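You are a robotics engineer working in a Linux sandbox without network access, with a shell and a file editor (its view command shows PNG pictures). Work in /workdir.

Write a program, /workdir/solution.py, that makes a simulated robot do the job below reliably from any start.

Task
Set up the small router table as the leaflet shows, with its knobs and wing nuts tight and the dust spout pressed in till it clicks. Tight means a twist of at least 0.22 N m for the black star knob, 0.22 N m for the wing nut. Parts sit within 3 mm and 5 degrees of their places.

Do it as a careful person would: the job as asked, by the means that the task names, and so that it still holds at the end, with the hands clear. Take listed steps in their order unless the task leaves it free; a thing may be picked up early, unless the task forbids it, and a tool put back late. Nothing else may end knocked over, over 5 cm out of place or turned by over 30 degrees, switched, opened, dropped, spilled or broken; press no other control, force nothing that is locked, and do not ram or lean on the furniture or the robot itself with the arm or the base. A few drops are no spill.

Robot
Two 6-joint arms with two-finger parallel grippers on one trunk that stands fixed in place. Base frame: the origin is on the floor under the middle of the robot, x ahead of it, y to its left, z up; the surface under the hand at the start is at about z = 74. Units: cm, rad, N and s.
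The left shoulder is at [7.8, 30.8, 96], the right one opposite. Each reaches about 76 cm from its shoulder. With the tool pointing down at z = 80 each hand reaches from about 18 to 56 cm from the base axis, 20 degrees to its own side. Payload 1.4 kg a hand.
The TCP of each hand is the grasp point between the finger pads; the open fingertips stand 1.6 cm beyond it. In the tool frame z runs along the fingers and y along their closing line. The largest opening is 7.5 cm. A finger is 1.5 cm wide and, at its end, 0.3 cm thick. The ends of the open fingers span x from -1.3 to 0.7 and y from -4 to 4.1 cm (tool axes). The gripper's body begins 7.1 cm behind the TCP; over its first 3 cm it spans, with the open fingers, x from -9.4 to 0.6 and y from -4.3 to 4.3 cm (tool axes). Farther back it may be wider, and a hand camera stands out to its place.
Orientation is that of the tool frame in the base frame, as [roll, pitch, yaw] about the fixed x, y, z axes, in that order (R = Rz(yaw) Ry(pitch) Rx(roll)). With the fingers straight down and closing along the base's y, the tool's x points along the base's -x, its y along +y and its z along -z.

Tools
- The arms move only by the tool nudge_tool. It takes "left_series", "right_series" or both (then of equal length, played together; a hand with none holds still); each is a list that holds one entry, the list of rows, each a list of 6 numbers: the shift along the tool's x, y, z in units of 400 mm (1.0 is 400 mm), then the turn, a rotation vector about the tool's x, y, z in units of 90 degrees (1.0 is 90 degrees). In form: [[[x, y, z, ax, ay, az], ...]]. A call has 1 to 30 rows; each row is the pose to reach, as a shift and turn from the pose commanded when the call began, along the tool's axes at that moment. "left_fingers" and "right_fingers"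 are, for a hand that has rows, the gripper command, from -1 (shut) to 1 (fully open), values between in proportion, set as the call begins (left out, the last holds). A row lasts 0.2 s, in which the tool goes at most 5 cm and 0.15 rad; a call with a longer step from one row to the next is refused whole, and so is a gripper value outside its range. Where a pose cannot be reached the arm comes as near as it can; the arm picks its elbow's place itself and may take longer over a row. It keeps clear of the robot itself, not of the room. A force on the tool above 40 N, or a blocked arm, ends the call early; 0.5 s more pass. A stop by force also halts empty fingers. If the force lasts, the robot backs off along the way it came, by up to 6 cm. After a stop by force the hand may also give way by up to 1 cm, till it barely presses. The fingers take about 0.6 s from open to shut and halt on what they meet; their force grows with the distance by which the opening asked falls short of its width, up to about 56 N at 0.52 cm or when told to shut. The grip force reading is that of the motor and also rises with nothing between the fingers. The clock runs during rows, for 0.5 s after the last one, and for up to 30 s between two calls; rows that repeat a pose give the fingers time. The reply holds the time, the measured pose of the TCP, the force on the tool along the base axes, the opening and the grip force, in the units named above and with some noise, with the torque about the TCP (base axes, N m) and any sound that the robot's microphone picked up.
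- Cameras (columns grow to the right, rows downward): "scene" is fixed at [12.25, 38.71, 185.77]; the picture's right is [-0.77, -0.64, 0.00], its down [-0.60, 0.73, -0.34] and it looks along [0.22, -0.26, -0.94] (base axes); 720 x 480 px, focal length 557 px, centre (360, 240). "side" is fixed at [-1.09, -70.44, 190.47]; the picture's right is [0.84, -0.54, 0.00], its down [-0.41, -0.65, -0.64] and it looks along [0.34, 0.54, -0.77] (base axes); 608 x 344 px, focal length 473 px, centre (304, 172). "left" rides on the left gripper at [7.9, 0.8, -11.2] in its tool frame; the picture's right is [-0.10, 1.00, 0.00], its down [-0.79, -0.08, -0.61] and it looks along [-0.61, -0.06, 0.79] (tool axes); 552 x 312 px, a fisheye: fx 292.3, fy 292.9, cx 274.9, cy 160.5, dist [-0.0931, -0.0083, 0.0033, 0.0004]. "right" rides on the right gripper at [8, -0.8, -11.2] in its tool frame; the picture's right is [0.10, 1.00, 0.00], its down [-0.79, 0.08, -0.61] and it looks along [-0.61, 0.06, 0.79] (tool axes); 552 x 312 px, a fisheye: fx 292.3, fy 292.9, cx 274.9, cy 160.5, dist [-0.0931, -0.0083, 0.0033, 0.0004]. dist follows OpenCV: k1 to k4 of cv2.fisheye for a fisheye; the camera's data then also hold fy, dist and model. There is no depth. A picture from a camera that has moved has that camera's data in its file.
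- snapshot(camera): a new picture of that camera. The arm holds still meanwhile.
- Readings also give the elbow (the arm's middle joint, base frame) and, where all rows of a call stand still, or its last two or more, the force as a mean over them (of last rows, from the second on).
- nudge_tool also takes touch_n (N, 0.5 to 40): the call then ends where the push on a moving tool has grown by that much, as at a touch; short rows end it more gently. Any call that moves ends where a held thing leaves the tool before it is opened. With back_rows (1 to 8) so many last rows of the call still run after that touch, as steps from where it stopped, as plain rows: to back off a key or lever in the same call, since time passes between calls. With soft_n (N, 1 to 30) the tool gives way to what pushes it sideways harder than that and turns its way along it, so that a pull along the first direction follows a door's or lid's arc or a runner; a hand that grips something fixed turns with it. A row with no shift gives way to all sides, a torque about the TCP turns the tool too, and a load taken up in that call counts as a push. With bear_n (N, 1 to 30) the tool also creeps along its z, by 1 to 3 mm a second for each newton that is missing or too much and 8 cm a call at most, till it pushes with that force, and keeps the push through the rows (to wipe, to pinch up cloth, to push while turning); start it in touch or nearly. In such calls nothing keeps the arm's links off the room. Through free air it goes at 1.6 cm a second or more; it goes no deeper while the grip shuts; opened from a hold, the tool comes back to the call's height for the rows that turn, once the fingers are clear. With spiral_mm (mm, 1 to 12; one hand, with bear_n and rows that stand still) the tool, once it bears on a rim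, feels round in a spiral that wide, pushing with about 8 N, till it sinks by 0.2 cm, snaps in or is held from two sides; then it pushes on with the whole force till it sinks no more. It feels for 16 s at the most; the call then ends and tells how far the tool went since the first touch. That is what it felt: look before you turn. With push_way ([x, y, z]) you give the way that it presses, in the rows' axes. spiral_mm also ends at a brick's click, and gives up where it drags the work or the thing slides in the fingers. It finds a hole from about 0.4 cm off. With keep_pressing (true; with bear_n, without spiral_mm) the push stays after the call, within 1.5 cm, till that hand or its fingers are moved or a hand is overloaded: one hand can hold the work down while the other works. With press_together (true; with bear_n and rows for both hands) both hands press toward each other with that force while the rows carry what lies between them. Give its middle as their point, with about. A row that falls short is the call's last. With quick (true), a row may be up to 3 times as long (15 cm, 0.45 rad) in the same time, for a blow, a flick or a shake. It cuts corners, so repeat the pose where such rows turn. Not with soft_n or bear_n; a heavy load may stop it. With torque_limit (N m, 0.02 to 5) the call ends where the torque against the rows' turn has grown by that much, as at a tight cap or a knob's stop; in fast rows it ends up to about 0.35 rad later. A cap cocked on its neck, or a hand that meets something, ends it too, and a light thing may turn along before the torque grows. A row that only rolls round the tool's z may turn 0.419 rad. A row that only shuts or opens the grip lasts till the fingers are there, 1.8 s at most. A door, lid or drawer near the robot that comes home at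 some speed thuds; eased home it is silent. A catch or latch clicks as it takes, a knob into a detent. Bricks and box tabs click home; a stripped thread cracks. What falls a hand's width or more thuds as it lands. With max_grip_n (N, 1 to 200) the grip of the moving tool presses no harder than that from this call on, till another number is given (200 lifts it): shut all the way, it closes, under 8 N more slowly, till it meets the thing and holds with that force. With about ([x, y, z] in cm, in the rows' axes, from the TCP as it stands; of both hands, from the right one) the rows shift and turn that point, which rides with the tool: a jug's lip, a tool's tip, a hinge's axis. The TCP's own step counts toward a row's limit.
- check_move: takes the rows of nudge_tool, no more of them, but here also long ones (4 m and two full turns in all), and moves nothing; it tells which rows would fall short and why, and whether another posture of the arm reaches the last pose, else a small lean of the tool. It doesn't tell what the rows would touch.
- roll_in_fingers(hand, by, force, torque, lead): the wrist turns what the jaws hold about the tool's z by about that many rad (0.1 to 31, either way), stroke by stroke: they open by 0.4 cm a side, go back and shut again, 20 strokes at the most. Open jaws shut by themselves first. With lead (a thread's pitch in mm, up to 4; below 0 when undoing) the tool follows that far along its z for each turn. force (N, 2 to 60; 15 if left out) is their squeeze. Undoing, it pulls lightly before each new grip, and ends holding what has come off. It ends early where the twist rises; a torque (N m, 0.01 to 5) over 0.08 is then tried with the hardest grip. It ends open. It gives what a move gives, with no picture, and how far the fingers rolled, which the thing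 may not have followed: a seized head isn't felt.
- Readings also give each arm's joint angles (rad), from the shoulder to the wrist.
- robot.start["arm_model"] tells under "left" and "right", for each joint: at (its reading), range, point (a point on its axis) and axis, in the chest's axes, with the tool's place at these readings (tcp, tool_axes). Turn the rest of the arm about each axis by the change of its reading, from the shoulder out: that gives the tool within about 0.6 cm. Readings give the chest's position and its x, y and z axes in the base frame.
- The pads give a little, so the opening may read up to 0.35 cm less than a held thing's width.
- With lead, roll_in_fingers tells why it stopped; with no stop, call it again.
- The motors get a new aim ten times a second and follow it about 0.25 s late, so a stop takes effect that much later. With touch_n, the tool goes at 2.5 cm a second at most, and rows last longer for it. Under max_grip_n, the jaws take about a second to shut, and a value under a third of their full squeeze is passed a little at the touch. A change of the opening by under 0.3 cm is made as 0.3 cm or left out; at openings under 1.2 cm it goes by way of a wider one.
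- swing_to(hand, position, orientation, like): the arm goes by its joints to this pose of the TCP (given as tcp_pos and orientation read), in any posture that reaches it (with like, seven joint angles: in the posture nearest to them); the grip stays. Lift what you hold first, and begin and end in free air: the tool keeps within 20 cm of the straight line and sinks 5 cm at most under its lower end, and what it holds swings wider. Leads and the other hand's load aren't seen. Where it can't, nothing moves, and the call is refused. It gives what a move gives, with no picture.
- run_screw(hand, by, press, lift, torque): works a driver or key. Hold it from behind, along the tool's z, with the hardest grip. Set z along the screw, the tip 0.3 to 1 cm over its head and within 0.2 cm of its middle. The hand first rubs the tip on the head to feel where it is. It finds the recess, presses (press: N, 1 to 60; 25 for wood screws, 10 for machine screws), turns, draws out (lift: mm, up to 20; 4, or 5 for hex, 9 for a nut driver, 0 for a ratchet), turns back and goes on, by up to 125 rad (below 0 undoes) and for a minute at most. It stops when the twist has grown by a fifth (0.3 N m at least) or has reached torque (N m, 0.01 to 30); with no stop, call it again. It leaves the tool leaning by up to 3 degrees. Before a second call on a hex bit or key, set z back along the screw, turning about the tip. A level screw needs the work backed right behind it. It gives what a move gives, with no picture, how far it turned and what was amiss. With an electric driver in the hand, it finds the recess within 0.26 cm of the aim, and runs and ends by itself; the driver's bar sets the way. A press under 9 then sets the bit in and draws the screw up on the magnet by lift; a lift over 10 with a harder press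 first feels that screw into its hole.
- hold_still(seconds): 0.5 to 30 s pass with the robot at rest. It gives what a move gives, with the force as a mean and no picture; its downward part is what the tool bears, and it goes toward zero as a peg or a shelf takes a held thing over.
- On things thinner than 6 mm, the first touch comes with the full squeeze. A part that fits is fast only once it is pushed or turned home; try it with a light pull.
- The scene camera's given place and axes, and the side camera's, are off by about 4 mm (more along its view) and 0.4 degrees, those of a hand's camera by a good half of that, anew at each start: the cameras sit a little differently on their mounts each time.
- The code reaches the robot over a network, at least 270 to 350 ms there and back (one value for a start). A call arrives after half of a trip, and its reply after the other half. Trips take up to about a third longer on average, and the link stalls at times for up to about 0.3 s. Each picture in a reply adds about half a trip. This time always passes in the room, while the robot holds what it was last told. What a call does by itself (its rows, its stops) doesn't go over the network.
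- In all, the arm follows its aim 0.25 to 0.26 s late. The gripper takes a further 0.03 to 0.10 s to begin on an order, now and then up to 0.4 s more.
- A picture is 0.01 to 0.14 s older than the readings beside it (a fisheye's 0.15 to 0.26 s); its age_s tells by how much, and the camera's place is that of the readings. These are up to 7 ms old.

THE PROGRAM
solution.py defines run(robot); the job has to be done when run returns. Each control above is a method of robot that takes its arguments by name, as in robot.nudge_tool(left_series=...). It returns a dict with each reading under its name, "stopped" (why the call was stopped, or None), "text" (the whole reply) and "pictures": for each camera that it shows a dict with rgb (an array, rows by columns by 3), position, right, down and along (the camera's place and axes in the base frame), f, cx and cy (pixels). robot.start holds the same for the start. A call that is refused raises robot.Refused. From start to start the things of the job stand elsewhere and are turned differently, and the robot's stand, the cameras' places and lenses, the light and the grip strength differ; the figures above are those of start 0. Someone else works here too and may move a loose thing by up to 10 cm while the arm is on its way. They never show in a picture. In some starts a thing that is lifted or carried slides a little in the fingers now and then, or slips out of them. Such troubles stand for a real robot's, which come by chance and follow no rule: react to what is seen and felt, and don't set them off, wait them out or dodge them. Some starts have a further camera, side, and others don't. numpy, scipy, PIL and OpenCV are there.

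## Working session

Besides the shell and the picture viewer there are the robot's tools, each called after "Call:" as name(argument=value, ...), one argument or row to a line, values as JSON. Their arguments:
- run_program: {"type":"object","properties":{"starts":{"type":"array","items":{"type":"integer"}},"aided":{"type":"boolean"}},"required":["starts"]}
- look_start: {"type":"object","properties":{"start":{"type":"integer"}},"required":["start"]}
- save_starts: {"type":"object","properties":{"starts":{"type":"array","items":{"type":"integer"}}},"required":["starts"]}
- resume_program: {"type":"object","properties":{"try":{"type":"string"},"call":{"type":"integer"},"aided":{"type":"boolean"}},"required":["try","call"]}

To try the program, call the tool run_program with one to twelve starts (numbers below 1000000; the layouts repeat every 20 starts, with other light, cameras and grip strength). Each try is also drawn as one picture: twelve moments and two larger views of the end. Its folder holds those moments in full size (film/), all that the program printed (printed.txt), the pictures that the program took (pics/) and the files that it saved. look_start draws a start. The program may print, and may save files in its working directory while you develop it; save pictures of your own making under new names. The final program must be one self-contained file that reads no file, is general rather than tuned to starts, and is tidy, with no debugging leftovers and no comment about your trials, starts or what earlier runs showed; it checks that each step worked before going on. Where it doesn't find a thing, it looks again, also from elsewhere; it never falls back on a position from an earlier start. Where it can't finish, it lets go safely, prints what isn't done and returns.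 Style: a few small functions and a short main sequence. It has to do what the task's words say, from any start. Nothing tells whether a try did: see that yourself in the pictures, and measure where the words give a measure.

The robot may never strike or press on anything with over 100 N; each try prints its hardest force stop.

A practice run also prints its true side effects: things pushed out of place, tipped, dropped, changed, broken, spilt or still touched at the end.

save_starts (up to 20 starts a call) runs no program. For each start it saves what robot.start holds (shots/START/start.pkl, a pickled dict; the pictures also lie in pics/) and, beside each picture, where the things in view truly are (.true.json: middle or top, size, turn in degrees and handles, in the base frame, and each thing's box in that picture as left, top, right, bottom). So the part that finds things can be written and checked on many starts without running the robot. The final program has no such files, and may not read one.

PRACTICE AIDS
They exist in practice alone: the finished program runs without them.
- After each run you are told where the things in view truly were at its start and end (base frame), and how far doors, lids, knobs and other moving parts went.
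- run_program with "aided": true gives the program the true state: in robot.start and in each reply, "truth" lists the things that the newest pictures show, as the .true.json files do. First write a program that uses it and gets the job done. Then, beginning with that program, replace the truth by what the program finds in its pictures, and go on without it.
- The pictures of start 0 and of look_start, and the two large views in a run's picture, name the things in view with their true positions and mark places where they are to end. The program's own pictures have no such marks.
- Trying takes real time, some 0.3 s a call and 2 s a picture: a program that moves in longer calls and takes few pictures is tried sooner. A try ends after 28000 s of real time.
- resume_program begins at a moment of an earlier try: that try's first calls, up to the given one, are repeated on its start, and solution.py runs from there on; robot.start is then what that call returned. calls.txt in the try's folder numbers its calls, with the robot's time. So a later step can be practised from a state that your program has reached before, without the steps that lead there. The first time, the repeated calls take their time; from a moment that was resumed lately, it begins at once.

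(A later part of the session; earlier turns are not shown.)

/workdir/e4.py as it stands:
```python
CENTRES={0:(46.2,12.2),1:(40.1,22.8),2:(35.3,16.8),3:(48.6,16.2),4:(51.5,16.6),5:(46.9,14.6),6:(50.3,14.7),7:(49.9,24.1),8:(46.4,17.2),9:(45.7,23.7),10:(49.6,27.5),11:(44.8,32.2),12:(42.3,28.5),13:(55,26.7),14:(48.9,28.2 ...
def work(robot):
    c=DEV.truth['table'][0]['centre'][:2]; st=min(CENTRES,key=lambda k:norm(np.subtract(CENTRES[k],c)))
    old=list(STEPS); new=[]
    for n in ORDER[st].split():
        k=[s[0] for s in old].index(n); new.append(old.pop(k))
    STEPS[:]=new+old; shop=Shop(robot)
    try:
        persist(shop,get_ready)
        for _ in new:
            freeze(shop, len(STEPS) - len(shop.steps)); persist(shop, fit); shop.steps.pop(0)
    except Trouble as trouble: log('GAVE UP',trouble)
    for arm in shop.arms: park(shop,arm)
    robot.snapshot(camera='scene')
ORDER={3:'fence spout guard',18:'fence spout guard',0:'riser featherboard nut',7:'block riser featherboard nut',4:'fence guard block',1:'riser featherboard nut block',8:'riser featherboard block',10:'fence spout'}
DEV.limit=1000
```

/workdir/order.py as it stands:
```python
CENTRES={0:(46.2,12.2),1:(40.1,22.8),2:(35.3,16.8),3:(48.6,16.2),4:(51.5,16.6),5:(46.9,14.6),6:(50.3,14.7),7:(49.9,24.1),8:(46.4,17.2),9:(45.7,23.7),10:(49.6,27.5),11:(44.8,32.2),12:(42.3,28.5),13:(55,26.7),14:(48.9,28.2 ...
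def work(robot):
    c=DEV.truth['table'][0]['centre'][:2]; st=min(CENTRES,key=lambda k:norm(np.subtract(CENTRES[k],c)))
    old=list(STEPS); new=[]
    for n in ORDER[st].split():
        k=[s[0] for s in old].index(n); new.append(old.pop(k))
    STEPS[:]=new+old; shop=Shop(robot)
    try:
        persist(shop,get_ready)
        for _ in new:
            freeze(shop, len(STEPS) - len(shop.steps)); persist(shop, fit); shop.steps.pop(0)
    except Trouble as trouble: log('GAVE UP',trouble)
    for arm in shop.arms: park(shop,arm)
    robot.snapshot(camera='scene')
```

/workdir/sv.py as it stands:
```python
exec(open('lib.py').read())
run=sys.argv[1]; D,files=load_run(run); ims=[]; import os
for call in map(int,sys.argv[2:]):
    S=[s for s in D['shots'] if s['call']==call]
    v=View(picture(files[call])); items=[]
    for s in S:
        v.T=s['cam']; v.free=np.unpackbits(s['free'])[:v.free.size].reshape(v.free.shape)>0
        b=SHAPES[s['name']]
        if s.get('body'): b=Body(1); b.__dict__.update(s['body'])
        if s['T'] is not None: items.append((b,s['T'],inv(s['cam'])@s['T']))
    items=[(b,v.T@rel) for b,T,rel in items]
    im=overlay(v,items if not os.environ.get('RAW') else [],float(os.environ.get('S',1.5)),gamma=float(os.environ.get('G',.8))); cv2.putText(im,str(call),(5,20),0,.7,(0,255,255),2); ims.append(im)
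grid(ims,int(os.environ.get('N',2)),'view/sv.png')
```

```bash
cd /workdir; grep -v "route\|noted" runs/025_start3/log.txt | sed -n '/^\[35 /,$p' | cut -c1-230 | head -90
```

```text
[35 105] table right share 0.85 sd [0.13 0.18 0.17 1.75 2.17 1.35]
[35 105] learn right 0.7 [0.65 0.47 0.69 1.83 2.14 0.22]
[35 105] STATE 0
[35 105] examine fence [49.99 41.37 76.38]
[37 118]    follow right 40 miss [0.04 1.57 0.4  1.08 1.7  0.91]
[38 124]    follow left 25 miss [ -9.62  -2.88   0.47 -17.67  42.55   0.74]
[39 124] plan fence [50.1  42.37] 6 cost 1.6 left first 0.0 to goal 0.1 lean 18.0 15.0
[40 132]    follow left 16 miss [-3.47 -0.61 -3.55 -7.64  8.08  5.72]
[41 132] part fence share 0.3 moved [-0.73 -7.29 -0.3  -0.02  0.14 -0.9 ] truth [12.36  7.41 -1.4 ] tilt 2.1/0 yaw 5.4/2.0
[41 132] learn left 0.3 [ 0.    0.   -1.39 36.35 -0.88 -0.  ]
[42 134]    follow left 2 miss [-1.13 -0.01 -2.36 -1.88  4.28  0.64]
[43 134] part fence share 0.32 moved [ 0.49 -6.66 -1.2  -1.01  0.22 -0.19] truth [13.02 -0.05 -1.2 ] tilt 1.1/0 yaw 5.2/2.0
[43 134] learn left 0.2 [ 0.    0.   -1.2  18.65  2.68  0.  ]
[44 137]    follow left 4 miss [-0.88  1.95  0.62  8.36  0.53 -3.8 ]
[45 139] grip fence 6.01 F [-3.3, -0.6, 4.3] M [0.18, -0.19, -0.12] w 6.01 lag [  5.  30.  11. -18.  22.   1.]
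[46 141]    follow left 4 miss [-2.26  0.59 -2.04 -0.9  11.86  5.06]
[47 141] held fence share 0.22 moved [-1.91  0.63  0.43 -0.33 -0.97 -0.42] truth [12.71 -0.09 -1.33] tilt 2.3/1 yaw 5.2/3.0 w 6.01
[47 141] STATE held
[48 149]    follow left 28 miss [-2.41  2.4  -1.98  5.45 13.81  1.27]
[49 150]    follow left 2 miss [-3.58  1.6   3.76  2.41 12.12  2.85]
[50 150] table left share 0.9 sd [ 0.26  0.16  0.32  2.18 14.85  4.54]
[50 150] learn left 3.1 [ 3.04 -1.45  0.83 -2.8  -4.49  0.83]
[50 150] held fence share 0.21 moved [ 0.38 -0.24 -0.63  0.03 -0.05 -0.1 ] truth [7.59 6.06 1.  ] tilt 0.7/3 yaw -86.4/-88.0 w 6.01
[51 153]    follow left 3 miss [-1.5   0.99 -1.64  5.32 11.91  1.32]
[52 153] table left share 0.92 sd [ 0.25  0.16  0.3   2.07 14.49  4.53]
[52 153] learn left 2.5 [ 1.53 -0.41  1.84 -1.03 -5.19 -1.69]
[52 153] held fence share 0.24 moved [-1.15 -0.13  0.6  -0.09 -1.19 -0.38] truth [10.3   5.4   0.58] tilt 0.8/3 yaw -86.1/-88.0 w 6.01
[53 154]    follow left 2 miss [ 1.17 -0.19  0.61  2.98 -4.71 -3.27]
[54 156]    follow left 2 miss [-4.81  1.81 -2.89  1.43 12.51  1.5 ]
[55 158]    follow left 5 miss [-1.62 -0.14  5.5   4.51  2.55 -0.61]
[56 158] peck fence 0 [-1.71  0.01 26.47  4.51  2.55 -0.61] F [-4.5, 1.2, -1.8] M [0.13, 0.07, 0.04] w 6.0 lag [ -4.  16.  -7. -47. -12.   1.] TRUE [ 4.57  0.25 27.  ] tilt 2 yaw -2.0
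[57 160]    follow left 2 miss [-0.32  0.99 -1.7   4.49  1.41  1.02]
[58 162]    follow left 5 miss [-3.56  0.99  4.61  2.51  4.03  1.66]
[59 162] peck fence 1 [-3.7   1.09 25.57  2.51  4.03  1.66] F [2.3, -0.8, -3.7] M [0.06, 0.1, 0.0] w 6.0 lag [  0. -39.  -7. -28.  18.   1.] TRUE [ 4.57  0.25 28.  ] tilt 2 yaw -2.0
[60 164]    follow left 2 miss [ 2.72 -0.1   3.35  0.83 -8.57 -0.73]
[61 166]    follow left 7 miss [-3.05  0.2   5.23  3.11  0.93 -2.29]
[62 166] peck fence 2 [-3.08  0.27 26.22  3.11  0.93 -2.29] F [7.1, -1.7, 0.4] M [0.23, 0.03, -0.03] w 6.0 lag [  2. -39.  -5. -28.  19. -17.] TRUE [ 6.57 -0.75 28.  ] tilt 2 yaw -2.0
[63 168]    follow left 2 miss [ 0.7   0.48  0.15  3.07 -2.66 -0.87]
[64 170]    follow left 6 miss [-3.44 -0.26  5.87  2.09 -0.94 -1.69]
[65 170] peck fence 3 [-3.41 -0.21 26.88  2.09 -0.94 -1.69] F [7.3, -1.9, -0.2] M [0.19, 0.05, -0.04] w 6.0 lag [  2. -33. -13. -23.  19. -15.] TRUE [ 6.57 -0.75 28.  ] tilt 2 yaw -2.0
[66 172]    follow left 2 miss [ 0.31  0.35  2.92  3.5  -5.83 -6.33]
[67 175]    follow left 7 miss [-2.28 -0.63  6.48  2.16 -4.19 -0.7 ]
[68 175] peck fence 4 [-2.15 -0.57 27.53  2.16 -4.19 -0.7 ] F [5.4, -1.8, -2.7] M [0.06, 0.13, -0.03] w 6.0 lag [  3. -38.  -3. -26.  20. -14.] TRUE [ 7.57 -0.75 28.  ] tilt 2 yaw -2.0
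[69 177]    follow left 2 miss [-1.19  0.35 -3.53  2.06 14.38  0.  ]
[70 177] table left share 0.96 sd [ 0.36  0.18  0.28  2.51 16.02 17.12]
[70 177] learn left 30.2 [-4.77  2.76 -5.28  6.82 25.86  1.55]
[70 177] held fence share 0.19 moved [ 1.04  0.46 -0.4   0.23  0.66 -0.09] truth [ 7.36  6.76 -0.52] tilt 1.5/3 yaw -86.7/-89.0 w 6.0
[70 177] TROUBLE the fence is not in the hand as it should be
[72 181]    follow left 6 miss [ 18.93  -5.74   9.81 -27.92 -92.57  -3.91]
[74 184]    follow left 5 miss [  30.59   -9.76   23.03  -49.32 -164.51    3.31]
[79 197]    follow left 33 miss [ 1.34  8.74  1.26 39.72 -2.69 -6.62]
[80 197] table seen scene 0.43586582 [26.98  5.6   0.    0.    0.   -0.05]
[81 197] table seen side 0.25161704 [-28.14  -5.51   0.     0.     0.     0.17]
[81 197] haul [-3.5  -7.68  1.4 ] [-17.73   3.13   0.  ] cost 75.4 far [ 6. 13.  0. 17. 14. 17. 14.  0.  1.  1.  0.  0.] yaw 5.0 edge 13.2 []
[81 197] TROUBLE the table cannot be taken hold of
[86 217] table seen scene 0.4277109 [-0.   -0.01 -0.    0.    0.    0.  ]
[87 217] table seen side 0.25269866 [-28.15  -5.51   0.     0.     0.     0.17]
[87 217] haul [-3.5  -7.68  1.4 ] [-17.73   3.13   0.  ] cost 75.4 far [ 6. 13.  0. 17. 14. 17. 14.  0.  1.  1.  0.  0.] yaw 5.0 edge 13.2 []
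[87 217] TROUBLE the table cannot be taken hold of
[87 217] HALT troubles
[87 217] END real 288 cpu 49
```

```bash
cd /workdir && grep "noted\|table seen" runs/025_start3/log.txt | head -30 | cut -c1-200; S=1.3 python3 sv.py 025_start3 38 41 47 50 2>&1 | tail -3; grep snapshot runs/025_start3/calls.txt | head -30
```

```text
[6 15] table seen scene 0.85518515 [ 0.  0.  0.  0.  0. -0.]
[6 15]    noted rack [ 59.18 -12.61  74.61] 0.81 [0.84 0.95] None
[6 15]    noted riser [39.34 69.42 74.59] 0.77 [0.84 0.88] [11.4   4.22 -0.15] tilt 0.1/0 yaw 129.9/130.0
[6 15]    noted fence [49.99 41.37 76.38] 0.72 [0.82 0.83] [11.89  4.67 -0.21] tilt 0.4/0 yaw 2.1/2.0
[6 15]    noted washer [ 42.04 -15.27  74.39] 0.68 [0.74 0.88] [14.39  8.31 -0.08] tilt 0.1/0 yaw -0.0/-98.0
[6 15]    noted washer [37.07 -5.23 74.4 ] 0.66 [0.7  0.91] [14.67  7.75 -0.05] tilt 0.1/0 yaw 10.0/91.0
[6 15]    noted block [ 62.27 -26.04  75.79] 0.62 [0.7  0.83] [13.73  8.59 -0.13] tilt 0.3/0 yaw 63.4/64.0
[6 15]    noted nut [34.26  0.21 74.62] 0.58 [0.62 0.9 ] [14.71  7.2  -0.81] tilt 90.0/90 yaw 108.6/109.0
[6 15]    noted spout [41.08 50.86 75.92] 0.56 [0.69 0.72] [12.78  4.63  0.18] tilt 94.5/94 yaw 160.1/-20.0
[6 15]    noted nut [ 38.64 -25.11  74.61] 0.55 [0.62 0.84] [13.28  9.86 -0.95] tilt 89.9/90 yaw -76.0/-76.0
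[6 15]    noted knob [46.37 -5.69 75.17] 0.48 [0.54 0.83] [13.66  7.08 -0.03] tilt 0.1/0 yaw 32.3/-84.0
[6 15]    noted featherboard [58.38 54.56 74.61] 0.48 [0.5  0.94] [10.82  5.6   0.07] tilt 0.0/0 yaw -84.7/-85.0
[6 15]    noted knob [ 47.3  -25.75  75.17] 0.47 [0.54 0.83] [14.96  7.54 -0.  ] tilt 0.1/0 yaw 8.1/-122.0
[6 15]    noted guard [ 49.79 -13.9   75.31] 0.43 [0.46 0.9 ] [13.91  8.03  0.11] tilt 20.7/21 yaw 60.3/61.0
[7 15] table seen side 0.812199 [-1.17 -0.32  0.    0.    0.   -0.01]
[7 15]    noted rack [ 59.38 -12.08  74.59] 0.81 [0.86 0.91] None
[7 15]    noted guard [ 49.76 -13.98  75.28] 0.75 [0.78 0.94] [13.59  7.25 -0.23] tilt 21.2/21 yaw 60.9/61.0
[39 124]    noted fence [50.1  42.37 76.29] 0.31 [0.64 0.27] [13.04 14.69 -1.1 ] tilt 2.1/0 yaw 6.3/2.0
[80 197] table seen scene 0.43586582 [26.98  5.6   0.    0.    0.   -0.05]
[80 197]    noted rack [ 59.18 -12.63  74.6 ] 0.79 [0.83 0.93] None
[80 197]    noted riser [39.34 69.42 74.59] 0.75 [0.82 0.88] [11.37  4.24 -0.15] tilt 0.1/0 yaw 129.8/130.0
[80 197]    noted washer [ 42.02 -15.29  74.39] 0.63 [0.69 0.88] [14.23  8.15 -0.07] tilt 0.1/0 yaw -0.0/-98.0
[80 197]    noted block [ 62.28 -26.05  75.79] 0.62 [0.7  0.84] [13.83  8.49 -0.11] tilt 0.3/0 yaw 63.7/64.0
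[80 197]    noted washer [37.07 -5.22 74.39] 0.61 [0.65 0.91] [14.65  7.83 -0.05] tilt 0.1/0 yaw 10.0/91.0
[80 197]    noted nut [34.27  0.22 74.62] 0.59 [0.63 0.91] [14.87  7.23 -0.82] tilt 90.0/90 yaw 108.6/109.0
[80 197]    noted nut [ 38.72 -25.13  74.61] 0.54 [0.63 0.8 ] [14.07  9.68 -0.93] tilt 89.9/90 yaw -76.4/-76.0
[80 197]    noted spout [41.09 50.85 75.92] 0.54 [0.67 0.73] [12.89  4.54  0.19] tilt 94.5/94 yaw 160.2/-20.0
[80 197]    noted knob [46.39 -5.68 75.17] 0.5 [0.59 0.79] [13.88  7.19  0.04] tilt 0.1/0 yaw 37.5/-84.0
[80 197]    noted knob [ 47.36 -25.7   75.18] 0.47 [0.53 0.84] [15.57  7.98  0.07] tilt 0.2/0 yaw 52.2/-122.0
[80 197]    noted guard [ 49.79 -13.9   75.31] 0.4 [0.44 0.87] [13.94  8.05  0.11] tilt 20.7/21 yaw 60.2/61.0
    v=View(picture(files[call])); items=[]
                   ~~~~~^^^^^^
KeyError: 38
6 15.4 s snapshot
7 23.8 s snapshot
10 35.0 s snapshot
12 40.3 s snapshot
14 46.1 s snapshot
16 51.2 s snapshot
18 56.3 s snapshot
20 60.8 s snapshot
25 81.1 s snapshot
27 86.1 s snapshot
29 90.4 s snapshot
31 95.7 s snapshot
33 101.3 s snapshot
35 105.4 s snapshot
39 124.8 s snapshot
41 132.6 s snapshot
43 134.7 s snapshot
47 141.2 s snapshot
50 150.7 s snapshot
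52 152.9 s snapshot
56 158.3 s snapshot
59 162.3 s snapshot
62 166.6 s snapshot
65 170.8 s snapshot
68 175.1 s snapshot
70 177.1 s snapshot
80 197.1 s snapshot
81 206.3 s snapshot
86 217.3 s snapshot
87 226.3 s snapshot
```

```bash
cd /workdir && S=1.3 python3 sv.py 025_start3 39 41 47 50
```

```text
(no output)
```

View /workdir/view/sv.png

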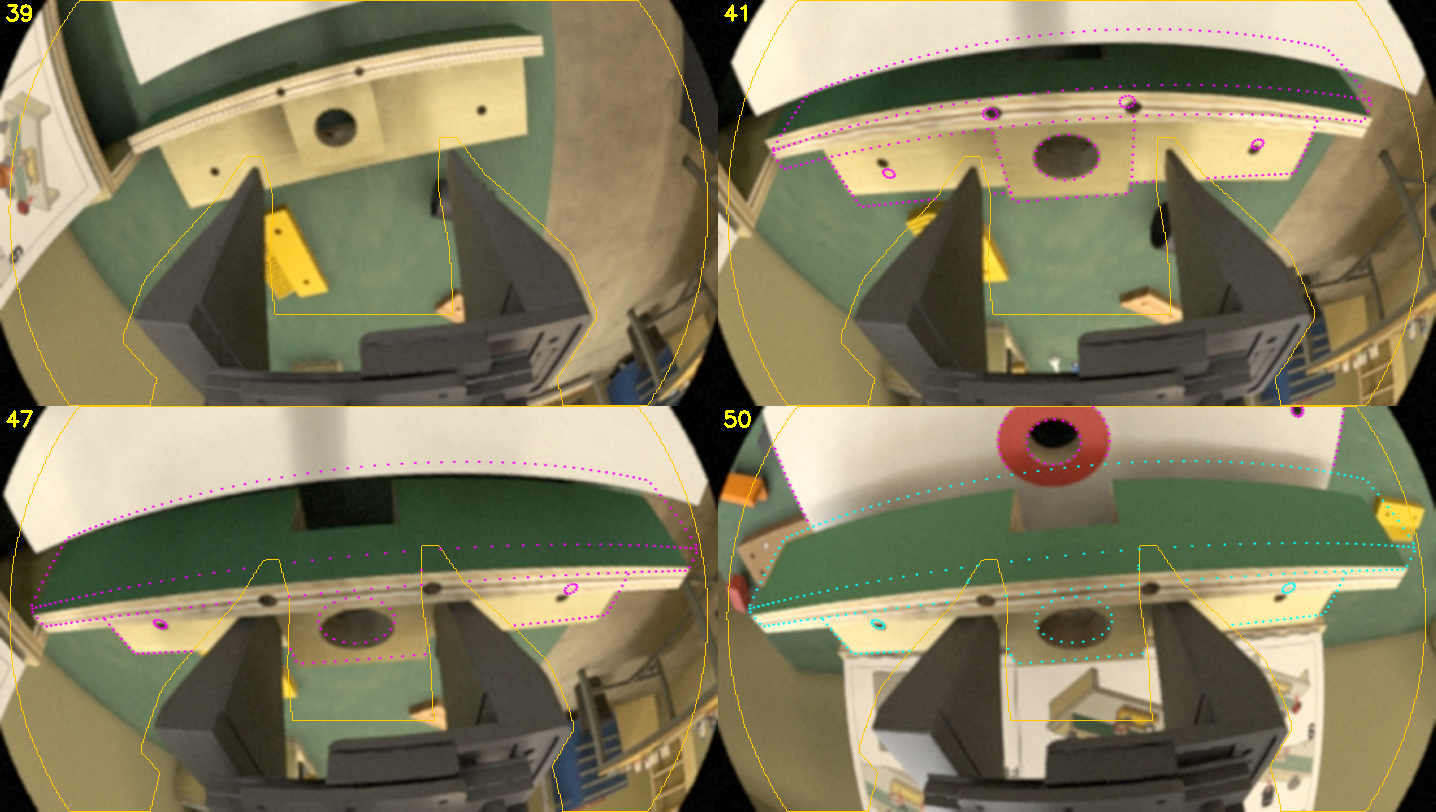

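```bash
cd /workdir && grep -v "route\|follow" runs/025_start18/log.txt | sed -n '/^\[6 /,/^\[7 /p;/^\[33 105\] STATE/,/^\[158/p' | cut -c1-200 | grep -v "learn\|table left" | head -120
```

```text
[6 18] table seen scene 0.8055708 [0. 0. 0. 0. 0. 0.]
[6 18]    noted washer [22.52 21.51 74.4 ] 0.74 [0.74 1.  ] [-5.78  8.06 -0.02] tilt 0.0/0 yaw 10.0/99.0
[6 18]    noted rack [47.39 -7.37 74.6 ] 0.72 [0.82 0.82] None
[6 18]    noted riser [34.76 67.7  74.59] 0.69 [0.78 0.83] [-7.41  8.95 -0.11] tilt 0.0/0 yaw 112.4/112.0
[6 18]    noted washer [ 36.53 -11.85  74.4 ] 0.68 [0.75 0.87] [-5.68  9.55 -0.04] tilt 0.0/0 yaw -0.0/-142.0
[6 18]    noted block [ 61.19 -14.21  75.78] 0.67 [0.73 0.89] [-6.11 10.89 -0.18] tilt 0.2/0 yaw 21.6/21.0
[6 18]    noted featherboard [48.94 70.67 74.59] 0.66 [0.83 0.72] [-7.61  8.71 -0.06] tilt 0.1/0 yaw -91.9/-92.0
[6 18]    noted spout [49.68 58.63 75.93] 0.64 [0.69 0.9 ] [-7.21  8.33  0.34] tilt 94.3/94 yaw -105.3/76.0
[6 18]    noted nut [ 24.1  -23.4   74.62] 0.59 [0.62 0.93] [-5.05  8.11 -0.8 ] tilt 90.1/90 yaw -162.1/-160.0
[6 18]    noted knob [28.07 -5.3  75.17] 0.52 [0.6  0.81] [-5.31  8.01  0.04] tilt 0.1/0 yaw 7.9/-175.0
[6 18]    noted knob [24.71  2.26 75.17] 0.52 [0.61 0.78] [-4.94  6.62  0.  ] tilt 0.1/0 yaw 37.9/-88.0
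[6 18]    noted nut [36.78  0.1  74.62] 0.51 [0.56 0.87] [-5.02  8.97 -0.81] tilt 90.0/90 yaw 79.5/80.0
[6 18]    noted fence [37.36 47.86 76.35] 0.5 [0.75 0.52] [-7.44 12.62 -0.52] tilt 0.3/0 yaw 0.5/3.0
[6 18]    noted guard [53.48 -5.14 75.3 ] 0.47 [0.67 0.57] [-0.23  6.62 -8.04] tilt 21.2/7 yaw -162.7/-158.0
[7 18] table seen side 0.84441954 [-0.15 -1.   -0.    0.    0.    0.  ]
[33 105] STATE 0
[33 105] examine fence [37.36 47.86 76.35]
[39 132] table seen scene 0.80293846 [-0.01 -0.    0.    0.    0.    0.  ]
[39 132]    noted washer [22.52 21.51 74.4 ] 0.74 [0.74 1.  ] [-5.79  8.06 -0.03] tilt 0.0/0 yaw 10.0/99.0
[39 132]    noted rack [47.39 -7.36 74.6 ] 0.71 [0.82 0.81] None
[39 132]    noted riser [34.76 67.69 74.59] 0.7 [0.78 0.85] [-7.41  8.94 -0.1 ] tilt 0.0/0 yaw 112.4/112.0
[39 132]    noted washer [ 36.53 -11.84  74.4 ] 0.68 [0.75 0.87] [-5.66  9.55 -0.04] tilt 0.0/0 yaw -0.0/-142.0
[39 132]    noted block [ 61.19 -14.22  75.78] 0.67 [0.73 0.89] [-6.14 10.84 -0.18] tilt 0.2/0 yaw 21.6/21.0
[39 132]    noted featherboard [48.94 70.67 74.59] 0.66 [0.83 0.72] [-7.64  8.72 -0.08] tilt 0.0/0 yaw -91.9/-92.0
[39 132]    noted spout [49.69 58.65 75.91] 0.65 [0.69 0.91] [-7.05  8.47  0.11] tilt 94.2/94 yaw -103.3/76.0
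[39 132]    noted nut [ 24.1  -23.4   74.62] 0.59 [0.62 0.92] [-5.04  8.14 -0.8 ] tilt 90.1/90 yaw -162.0/-160.0
[39 132]    noted knob [28.09 -5.3  75.17] 0.53 [0.6  0.82] [-5.08  8.01  0.05] tilt 0.1/0 yaw 8.1/-175.0
[39 132]    noted knob [24.79  2.26 75.17] 0.51 [0.61 0.77] [-4.05  6.62  0.01] tilt 0.0/0 yaw 43.9/-88.0
[39 132]    noted nut [36.78  0.1  74.62] 0.5 [0.56 0.84] [-5.05  8.96 -0.81] tilt 90.0/90 yaw 79.5/80.0
[39 132]    noted fence [37.35 47.87 76.35] 0.5 [0.75 0.52] [-7.48 12.7  -0.51] tilt 0.3/0 yaw 0.5/3.0
[39 132]    noted guard [53.48 -5.14 75.3 ] 0.47 [0.67 0.57] [-0.17  6.63 -8.03] tilt 21.2/7 yaw -162.6/-158.0
[40 132] table seen side 0.8263201 [-0.  0.  0.  0.  0.  0.]
[40 132]    noted rack [47.11 -7.03 74.59] 0.66 [0.84 0.69] None
[40 132] examine fence [37.35 47.87 76.35]
[44 157] table seen scene 0.80285835 [-0.01 -0.    0.    0.    0.    0.  ]
[44 157]    noted washer [22.52 21.51 74.4 ] 0.74 [0.74 1.  ] [-5.78  8.07 -0.02] tilt 0.0/0 yaw 10.0/99.0
[44 157]    noted rack [47.39 -7.37 74.6 ] 0.72 [0.83 0.81] None
[44 157]    noted riser [34.76 67.69 74.59] 0.7 [0.78 0.84] [-7.39  8.93 -0.11] tilt 0.0/0 yaw 112.4/112.0
[44 157]    noted washer [ 36.53 -11.85  74.39] 0.67 [0.75 0.85] [-5.65  9.55 -0.06] tilt 0.0/0 yaw -0.0/-142.0
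[44 157]    noted block [ 61.19 -14.21  75.78] 0.67 [0.73 0.88] [-6.13 10.86 -0.18] tilt 0.2/0 yaw 21.5/21.0
[44 157]    noted featherboard [48.94 70.67 74.59] 0.66 [0.83 0.72] [-7.63  8.69 -0.06] tilt 0.1/0 yaw -91.8/-92.0
[44 157]    noted spout [49.7  58.65 75.91] 0.65 [0.69 0.9 ] [-7.05  8.45  0.11] tilt 94.2/94 yaw -103.3/76.0
[44 157]    noted nut [ 24.1  -23.4   74.62] 0.58 [0.62 0.92] [-5.03  8.15 -0.81] tilt 90.1/90 yaw -162.0/-160.0
[44 157]    noted knob [28.08 -5.3  75.17] 0.54 [0.61 0.85] [-5.17  7.99  0.05] tilt 0.1/0 yaw 8.0/-175.0
[44 157]    noted nut [36.78  0.1  74.62] 0.5 [0.56 0.87] [-5.    8.99 -0.81] tilt 90.0/90 yaw 79.4/80.0
[44 157]    noted fence [37.35 47.86 76.35] 0.5 [0.75 0.53] [-7.49 12.61 -0.51] tilt 0.3/0 yaw 0.5/3.0
[44 157]    noted knob [24.71  2.26 75.17] 0.5 [0.61 0.73] [-4.92  6.55  0.  ] tilt 0.1/0 yaw 38.5/-88.0
[44 157]    noted guard [53.48 -5.14 75.3 ] 0.47 [0.67 0.56] [-0.24  6.58 -8.04] tilt 21.2/7 yaw -162.7/-158.0
[45 157] table seen side 0.8284154 [-0.  0.  0.  0.  0.  0.]
[45 157]    noted rack [47.11 -7.03 74.59] 0.65 [0.84 0.68] None
[45 157] examine fence [37.35 47.86 76.35]
[49 183] table seen scene 0.8075406 [-0. -0.  0.  0.  0.  0.]
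[49 183]    noted washer [22.52 21.5  74.4 ] 0.74 [0.74 1.  ] [-5.8   8.04 -0.03] tilt 0.0/0 yaw 9.9/99.0
[49 183]    noted rack [47.39 -7.37 74.6 ] 0.72 [0.82 0.82] None
[49 183]    noted riser [34.76 67.7  74.59] 0.69 [0.78 0.84] [-7.39  8.96 -0.11] tilt 0.0/0 yaw 112.4/112.0
[49 183]    noted washer [ 36.53 -11.84  74.4 ] 0.68 [0.75 0.87] [-5.68  9.56 -0.04] tilt 0.0/0 yaw -0.0/-142.0
[49 183]    noted block [ 61.18 -14.21  75.78] 0.68 [0.73 0.89] [-6.16 10.87 -0.18] tilt 0.2/0 yaw 21.6/21.0
[49 183]    noted featherboard [48.94 70.67 74.59] 0.66 [0.83 0.72] [-7.62  8.72 -0.07] tilt 0.1/0 yaw -91.9/-92.0
[49 183]    noted spout [49.69 58.65 75.91] 0.65 [0.69 0.91] [-7.05  8.48  0.1 ] tilt 94.2/94 yaw -103.2/76.0
[49 183]    noted nut [ 24.1  -23.4   74.62] 0.58 [0.61 0.94] [-5.04  8.12 -0.81] tilt 90.1/90 yaw -162.1/-160.0
[49 183]    noted knob [28.08 -5.3  75.17] 0.53 [0.6  0.82] [-5.22  7.98  0.05] tilt 0.1/0 yaw 8.1/-175.0
[49 183]    noted knob [24.74  2.28 75.17] 0.53 [0.61 0.79] [-4.57  6.75  0.02] tilt 0.1/0 yaw 38.1/-88.0
[49 183]    noted nut [36.78  0.1  74.62] 0.5 [0.56 0.85] [-5.03  8.97 -0.81] tilt 90.0/90 yaw 79.5/80.0
[49 183]    noted fence [37.35 47.86 76.35] 0.49 [0.75 0.52] [-7.46 12.63 -0.51] tilt 0.3/0 yaw 0.5/3.0
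[49 183]    noted guard [53.47 -5.14 75.3 ] 0.47 [0.67 0.56] [-0.34  6.63 -8.04] tilt 21.2/7 yaw -162.6/-158.0
[50 183] table seen side 0.824456 [-0.  0. -0.  0.  0.  0.]
[50 183]    noted rack [47.11 -7.02 74.59] 0.65 [0.84 0.67] None
[50 183] examine fence [37.35 47.86 76.35]
[52 201] TROUBLE no fence is to be found
[60 216] table seen scene 0.8041197 [-0.01 -0.   -0.    0.    0.    0.  ]
[60 216]    noted washer [22.52 21.51 74.4 ] 0.74 [0.74 1.  ] [-5.79  8.06 -0.03] tilt 0.0/0 yaw 10.0/99.0
[60 216]    noted rack [47.39 -7.37 74.6 ] 0.72 [0.82 0.81] None
[60 216]    noted riser [34.76 67.69 74.59] 0.7 [0.78 0.85] [-7.4   8.95 -0.11] tilt 0.0/0 yaw 112.4/112.0
[60 216]    noted block [ 61.19 -14.21  75.78] 0.68 [0.73 0.9 ] [-6.12 10.89 -0.18] tilt 0.2/0 yaw 21.5/21.0
[60 216]    noted washer [ 36.53 -11.84  74.4 ] 0.67 [0.75 0.85] [-5.67  9.55 -0.04] tilt 0.0/0 yaw -0.0/-142.0
[60 216]    noted featherboard [48.94 70.67 74.59] 0.67 [0.83 0.73] [-7.62  8.71 -0.06] tilt 0.1/0 yaw -91.9/-92.0
[60 216]    noted spout [49.69 58.65 75.92] 0.64 [0.69 0.9 ] [-7.12  8.5   0.17] tilt 94.3/94 yaw -105.2/76.0
[60 216]    noted nut [ 24.1  -23.4   74.62] 0.59 [0.62 0.93] [-5.04  8.13 -0.81] tilt 90.1/90 yaw -162.1/-160.0
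[60 216]    noted knob [28.09 -5.3  75.17] 0.53 [0.6  0.83] [-5.11  7.98  0.05] tilt 0.1/0 yaw 8.2/-175.0
[60 216]    noted knob [24.72  2.26 75.17] 0.51 [0.62 0.76] [-4.83  6.6   0.01] tilt 0.1/0 yaw 38.1/-88.0
[60 216]    noted nut [36.78  0.1  74.62] 0.5 [0.56 0.86] [-5.01  9.   -0.81] tilt 90.0/90 yaw 79.3/80.0
[60 216]    noted fence [37.35 47.86 76.35] 0.5 [0.75 0.52] [-7.47 12.62 -0.52] tilt 0.3/0 yaw 0.5/3.0
[60 216]    noted guard [53.47 -5.16 75.3 ] 0.47 [0.67 0.56] [-0.31  6.35 -8.04] tilt 21.2/7 yaw -162.9/-158.0
[61 216] table seen side 0.82523996 [-0.  0.  0.  0.  0.  0.]
[61 216]    noted rack [47.11 -7.03 74.59] 0.65 [0.84 0.68] None
[61 216] examine fence [37.35 47.86 76.35]
[63 234]    noted fence [37.37 47.43 76.44] 0.65 [0.69 0.9 ] [-7.35  8.29  0.43] tilt 0.4/0 yaw 2.6/3.0
[63 234] plan fence [37.37 47.43] 10 cost 1.6 left first 0.1 to goal 0.0 lean 11.0 10.0
[65 241] part fence share 0.82 moved [-0.63 -0.61  0.15 -0.01  0.12  0.06] truth [-7.93  7.69  0.58] tilt 0.5/0 yaw 2.7/3.0
[67 243] part fence share 0.83 moved [-0.75  1.13  0.3  -0.16  0.06  0.05] truth [-8.65  9.28  0.3 ] tilt 0.4/0 yaw 2.7/3.0
[69 247] grip fence 6.01 F [2.4, 0.0, 4.6] M [0.12, 0.6, 0.11] w 6.01 lag [  9.  21.  18. -25.  19.  10.]
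[71 249] held fence share 0.63 moved [ 0.36  0.01 -0.21  0.13 -0.15 -0.49] truth [-6.84  8.03  0.14] tilt 1.0/1 yaw 2.9/3.0 w 6.01
[71 249] STATE held
[74 258] held fence share 0.82 moved [-0.27 -0.11  0.4  -0.16 -0.02 -0.09] truth [-5.24  7.93 -0.59] tilt 0.6/0 yaw -87.9/-88.0 w 6.01
[76 260] held fence share 0.83 moved [-0.03 -0.02 -0.09  0.01 -0.04  0.02] truth [-5.73  7.57 -0.88] tilt 0.3/0 yaw -88.0/-88.0 w 6.01
[80 265] peck fence 0 [-0.66  1.27 26.51  3.37  3.56  4.23] F [1.3, -0.7, 6.8] M [0.44, -0.15, 0.29] w 6.01 lag [ -1.  18.  23. -46.  19.  18.] TRUE [-1.47  0.17 27.  ] tilt 0 yaw 0.0
[83 270] peck fence 1 [ 0.12  0.13 19.53  1.73  4.76  4.46] F [0.3, -0.1, -1.4] M [0.06, 0.06, 0.0] w 6.01 lag [ -6.   6.  13. -24.  18. -11.] TRUE [ 0.53 -0.83 19.  ] tilt 0 yaw 0.0
[84 273] press 0 [ 0.04  1.16  0.07  1.5   4.4  -0.91] F [0.6, -0.1, 3.0] M [-0.08, 0.24, 0.09] w 6.01 lag [ -2.  10.  15. -30.  16.  13.]
[88 277] check fence 0.9 [ 0.76  0.13  0.54  0.01 -0.7  -0.2 ] TRUE [ 0.53 -0.83 -0.  ] tilt 0 yaw -1.0
[88 277] STATE 1
[88 277] examine spout [49.69 58.65 75.92]
[91 286]    noted spout [49.6  58.94 75.9 ] 0.47 [0.7  0.54] [-7.96 11.39 -0.  ] tilt 93.8/94 yaw -103.3/76.0
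[91 286] plan spout [49.6  58.94] 212 cost 5.9 left first 0.0 to [ 27.67 -14.83] 0.0 lean 15.0 14.0
[93 296] part spout share 0.48 moved [ 1.73 -0.84 -0.06 -0.13 -0.11 -0.13] truth [-6.16 10.53 -0.1 ] tilt 93.9/94 yaw -101.4/76.0
[95 298] part spout share 0.42 moved [-0.74 -0.27  0.85 -0.08  0.26 -0.04] truth [-6.97  9.94  1.24] tilt 94.0/94 yaw -104.8/76.0
[97 302] grip spout 3.35 F [-6.9, -4.3, 1.0] M [0.03, 0.08, 0.08] w 3.35 lag [  7.  30. -24. -22.  16.  11.]
[99 304] held spout share 0.42 moved [-2.38 -0.11 -0.   -0.01  0.65 -0.04] truth [-5.1  11.66  0.32] tilt 94.3/94 yaw -103.5/110.0 w 3.35
[102 315] held spout share 0.45 moved [ 0.18  0.33  0.28  0.12 -0.56  0.34] truth [-5.11  6.63  1.62] tilt 94.0/93 yaw -145.1/73.0 w 3.35
[106 323] examine spout [ 29.39 -13.03  75.91]
[111 343]    noted spout [ 28.43 -12.96  75.94] 0.63 [0.75 0.77] [-10.75   4.45   0.37] tilt 94.4/94 yaw -135.8/119.0
[111 343]    noted washer [ 35.96 -12.27  74.37] 0.59 [0.69 0.79] [-11.44   5.29  -0.35] tilt 0.1/0 yaw 9.6/-142.0
[111 343] plan spout [ 28.43 -12.96] 212 cost 4.4 left first 0.4 to [37. 47.] 1.0 lean 48.0 46.0
[116 371] part spout share 0.77 moved [ 5.06  2.15  2.05 -0.93  0.74 -0.45] truth [-5.57  6.42  1.89] tilt 95.6/94 yaw -134.7/119.0
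[118 373] part spout share 0.68 moved [ 5.62  4.28  1.98 -0.49  0.22  0.25] truth [-4.83  6.68  1.45] tilt 96.0/94 yaw -133.4/119.0
[120 377] grip spout 3.28 F [0.2, 1.0, 2.5] M [0.01, 0.01, -0.01] w 3.28 lag [-10.  21.   6. -11.  17.  -9.]
[122 379] held spout share 0.37 moved [ 0.09  0.08 -0.    0.02 -0.22  0.01] truth [-8.67  2.8   0.  ] tilt 96.2/94 yaw -140.5/119.0 w 3.28
[125 393] held spout share 0.48 moved [ 2.18  0.54  0.36 -0.05  1.16 -0.02] truth [-8.49  6.84 -3.83] tilt 1.3/2 yaw -75.0/89.0 w 3.28
[129 400] examine spout [36.91 47.01 76.6 ]
[131 406]    noted spout [36.96 47.24 76.61] 0.37 [0.67 0.35] [-8.38  8.36  0.07] tilt 0.1/0 yaw 0.3/90.0
[131 406] plan spout [36.96 47.24] 212 cost 1.5 left first 0.0 to goal 0.0 lean 10.0 10.0
```

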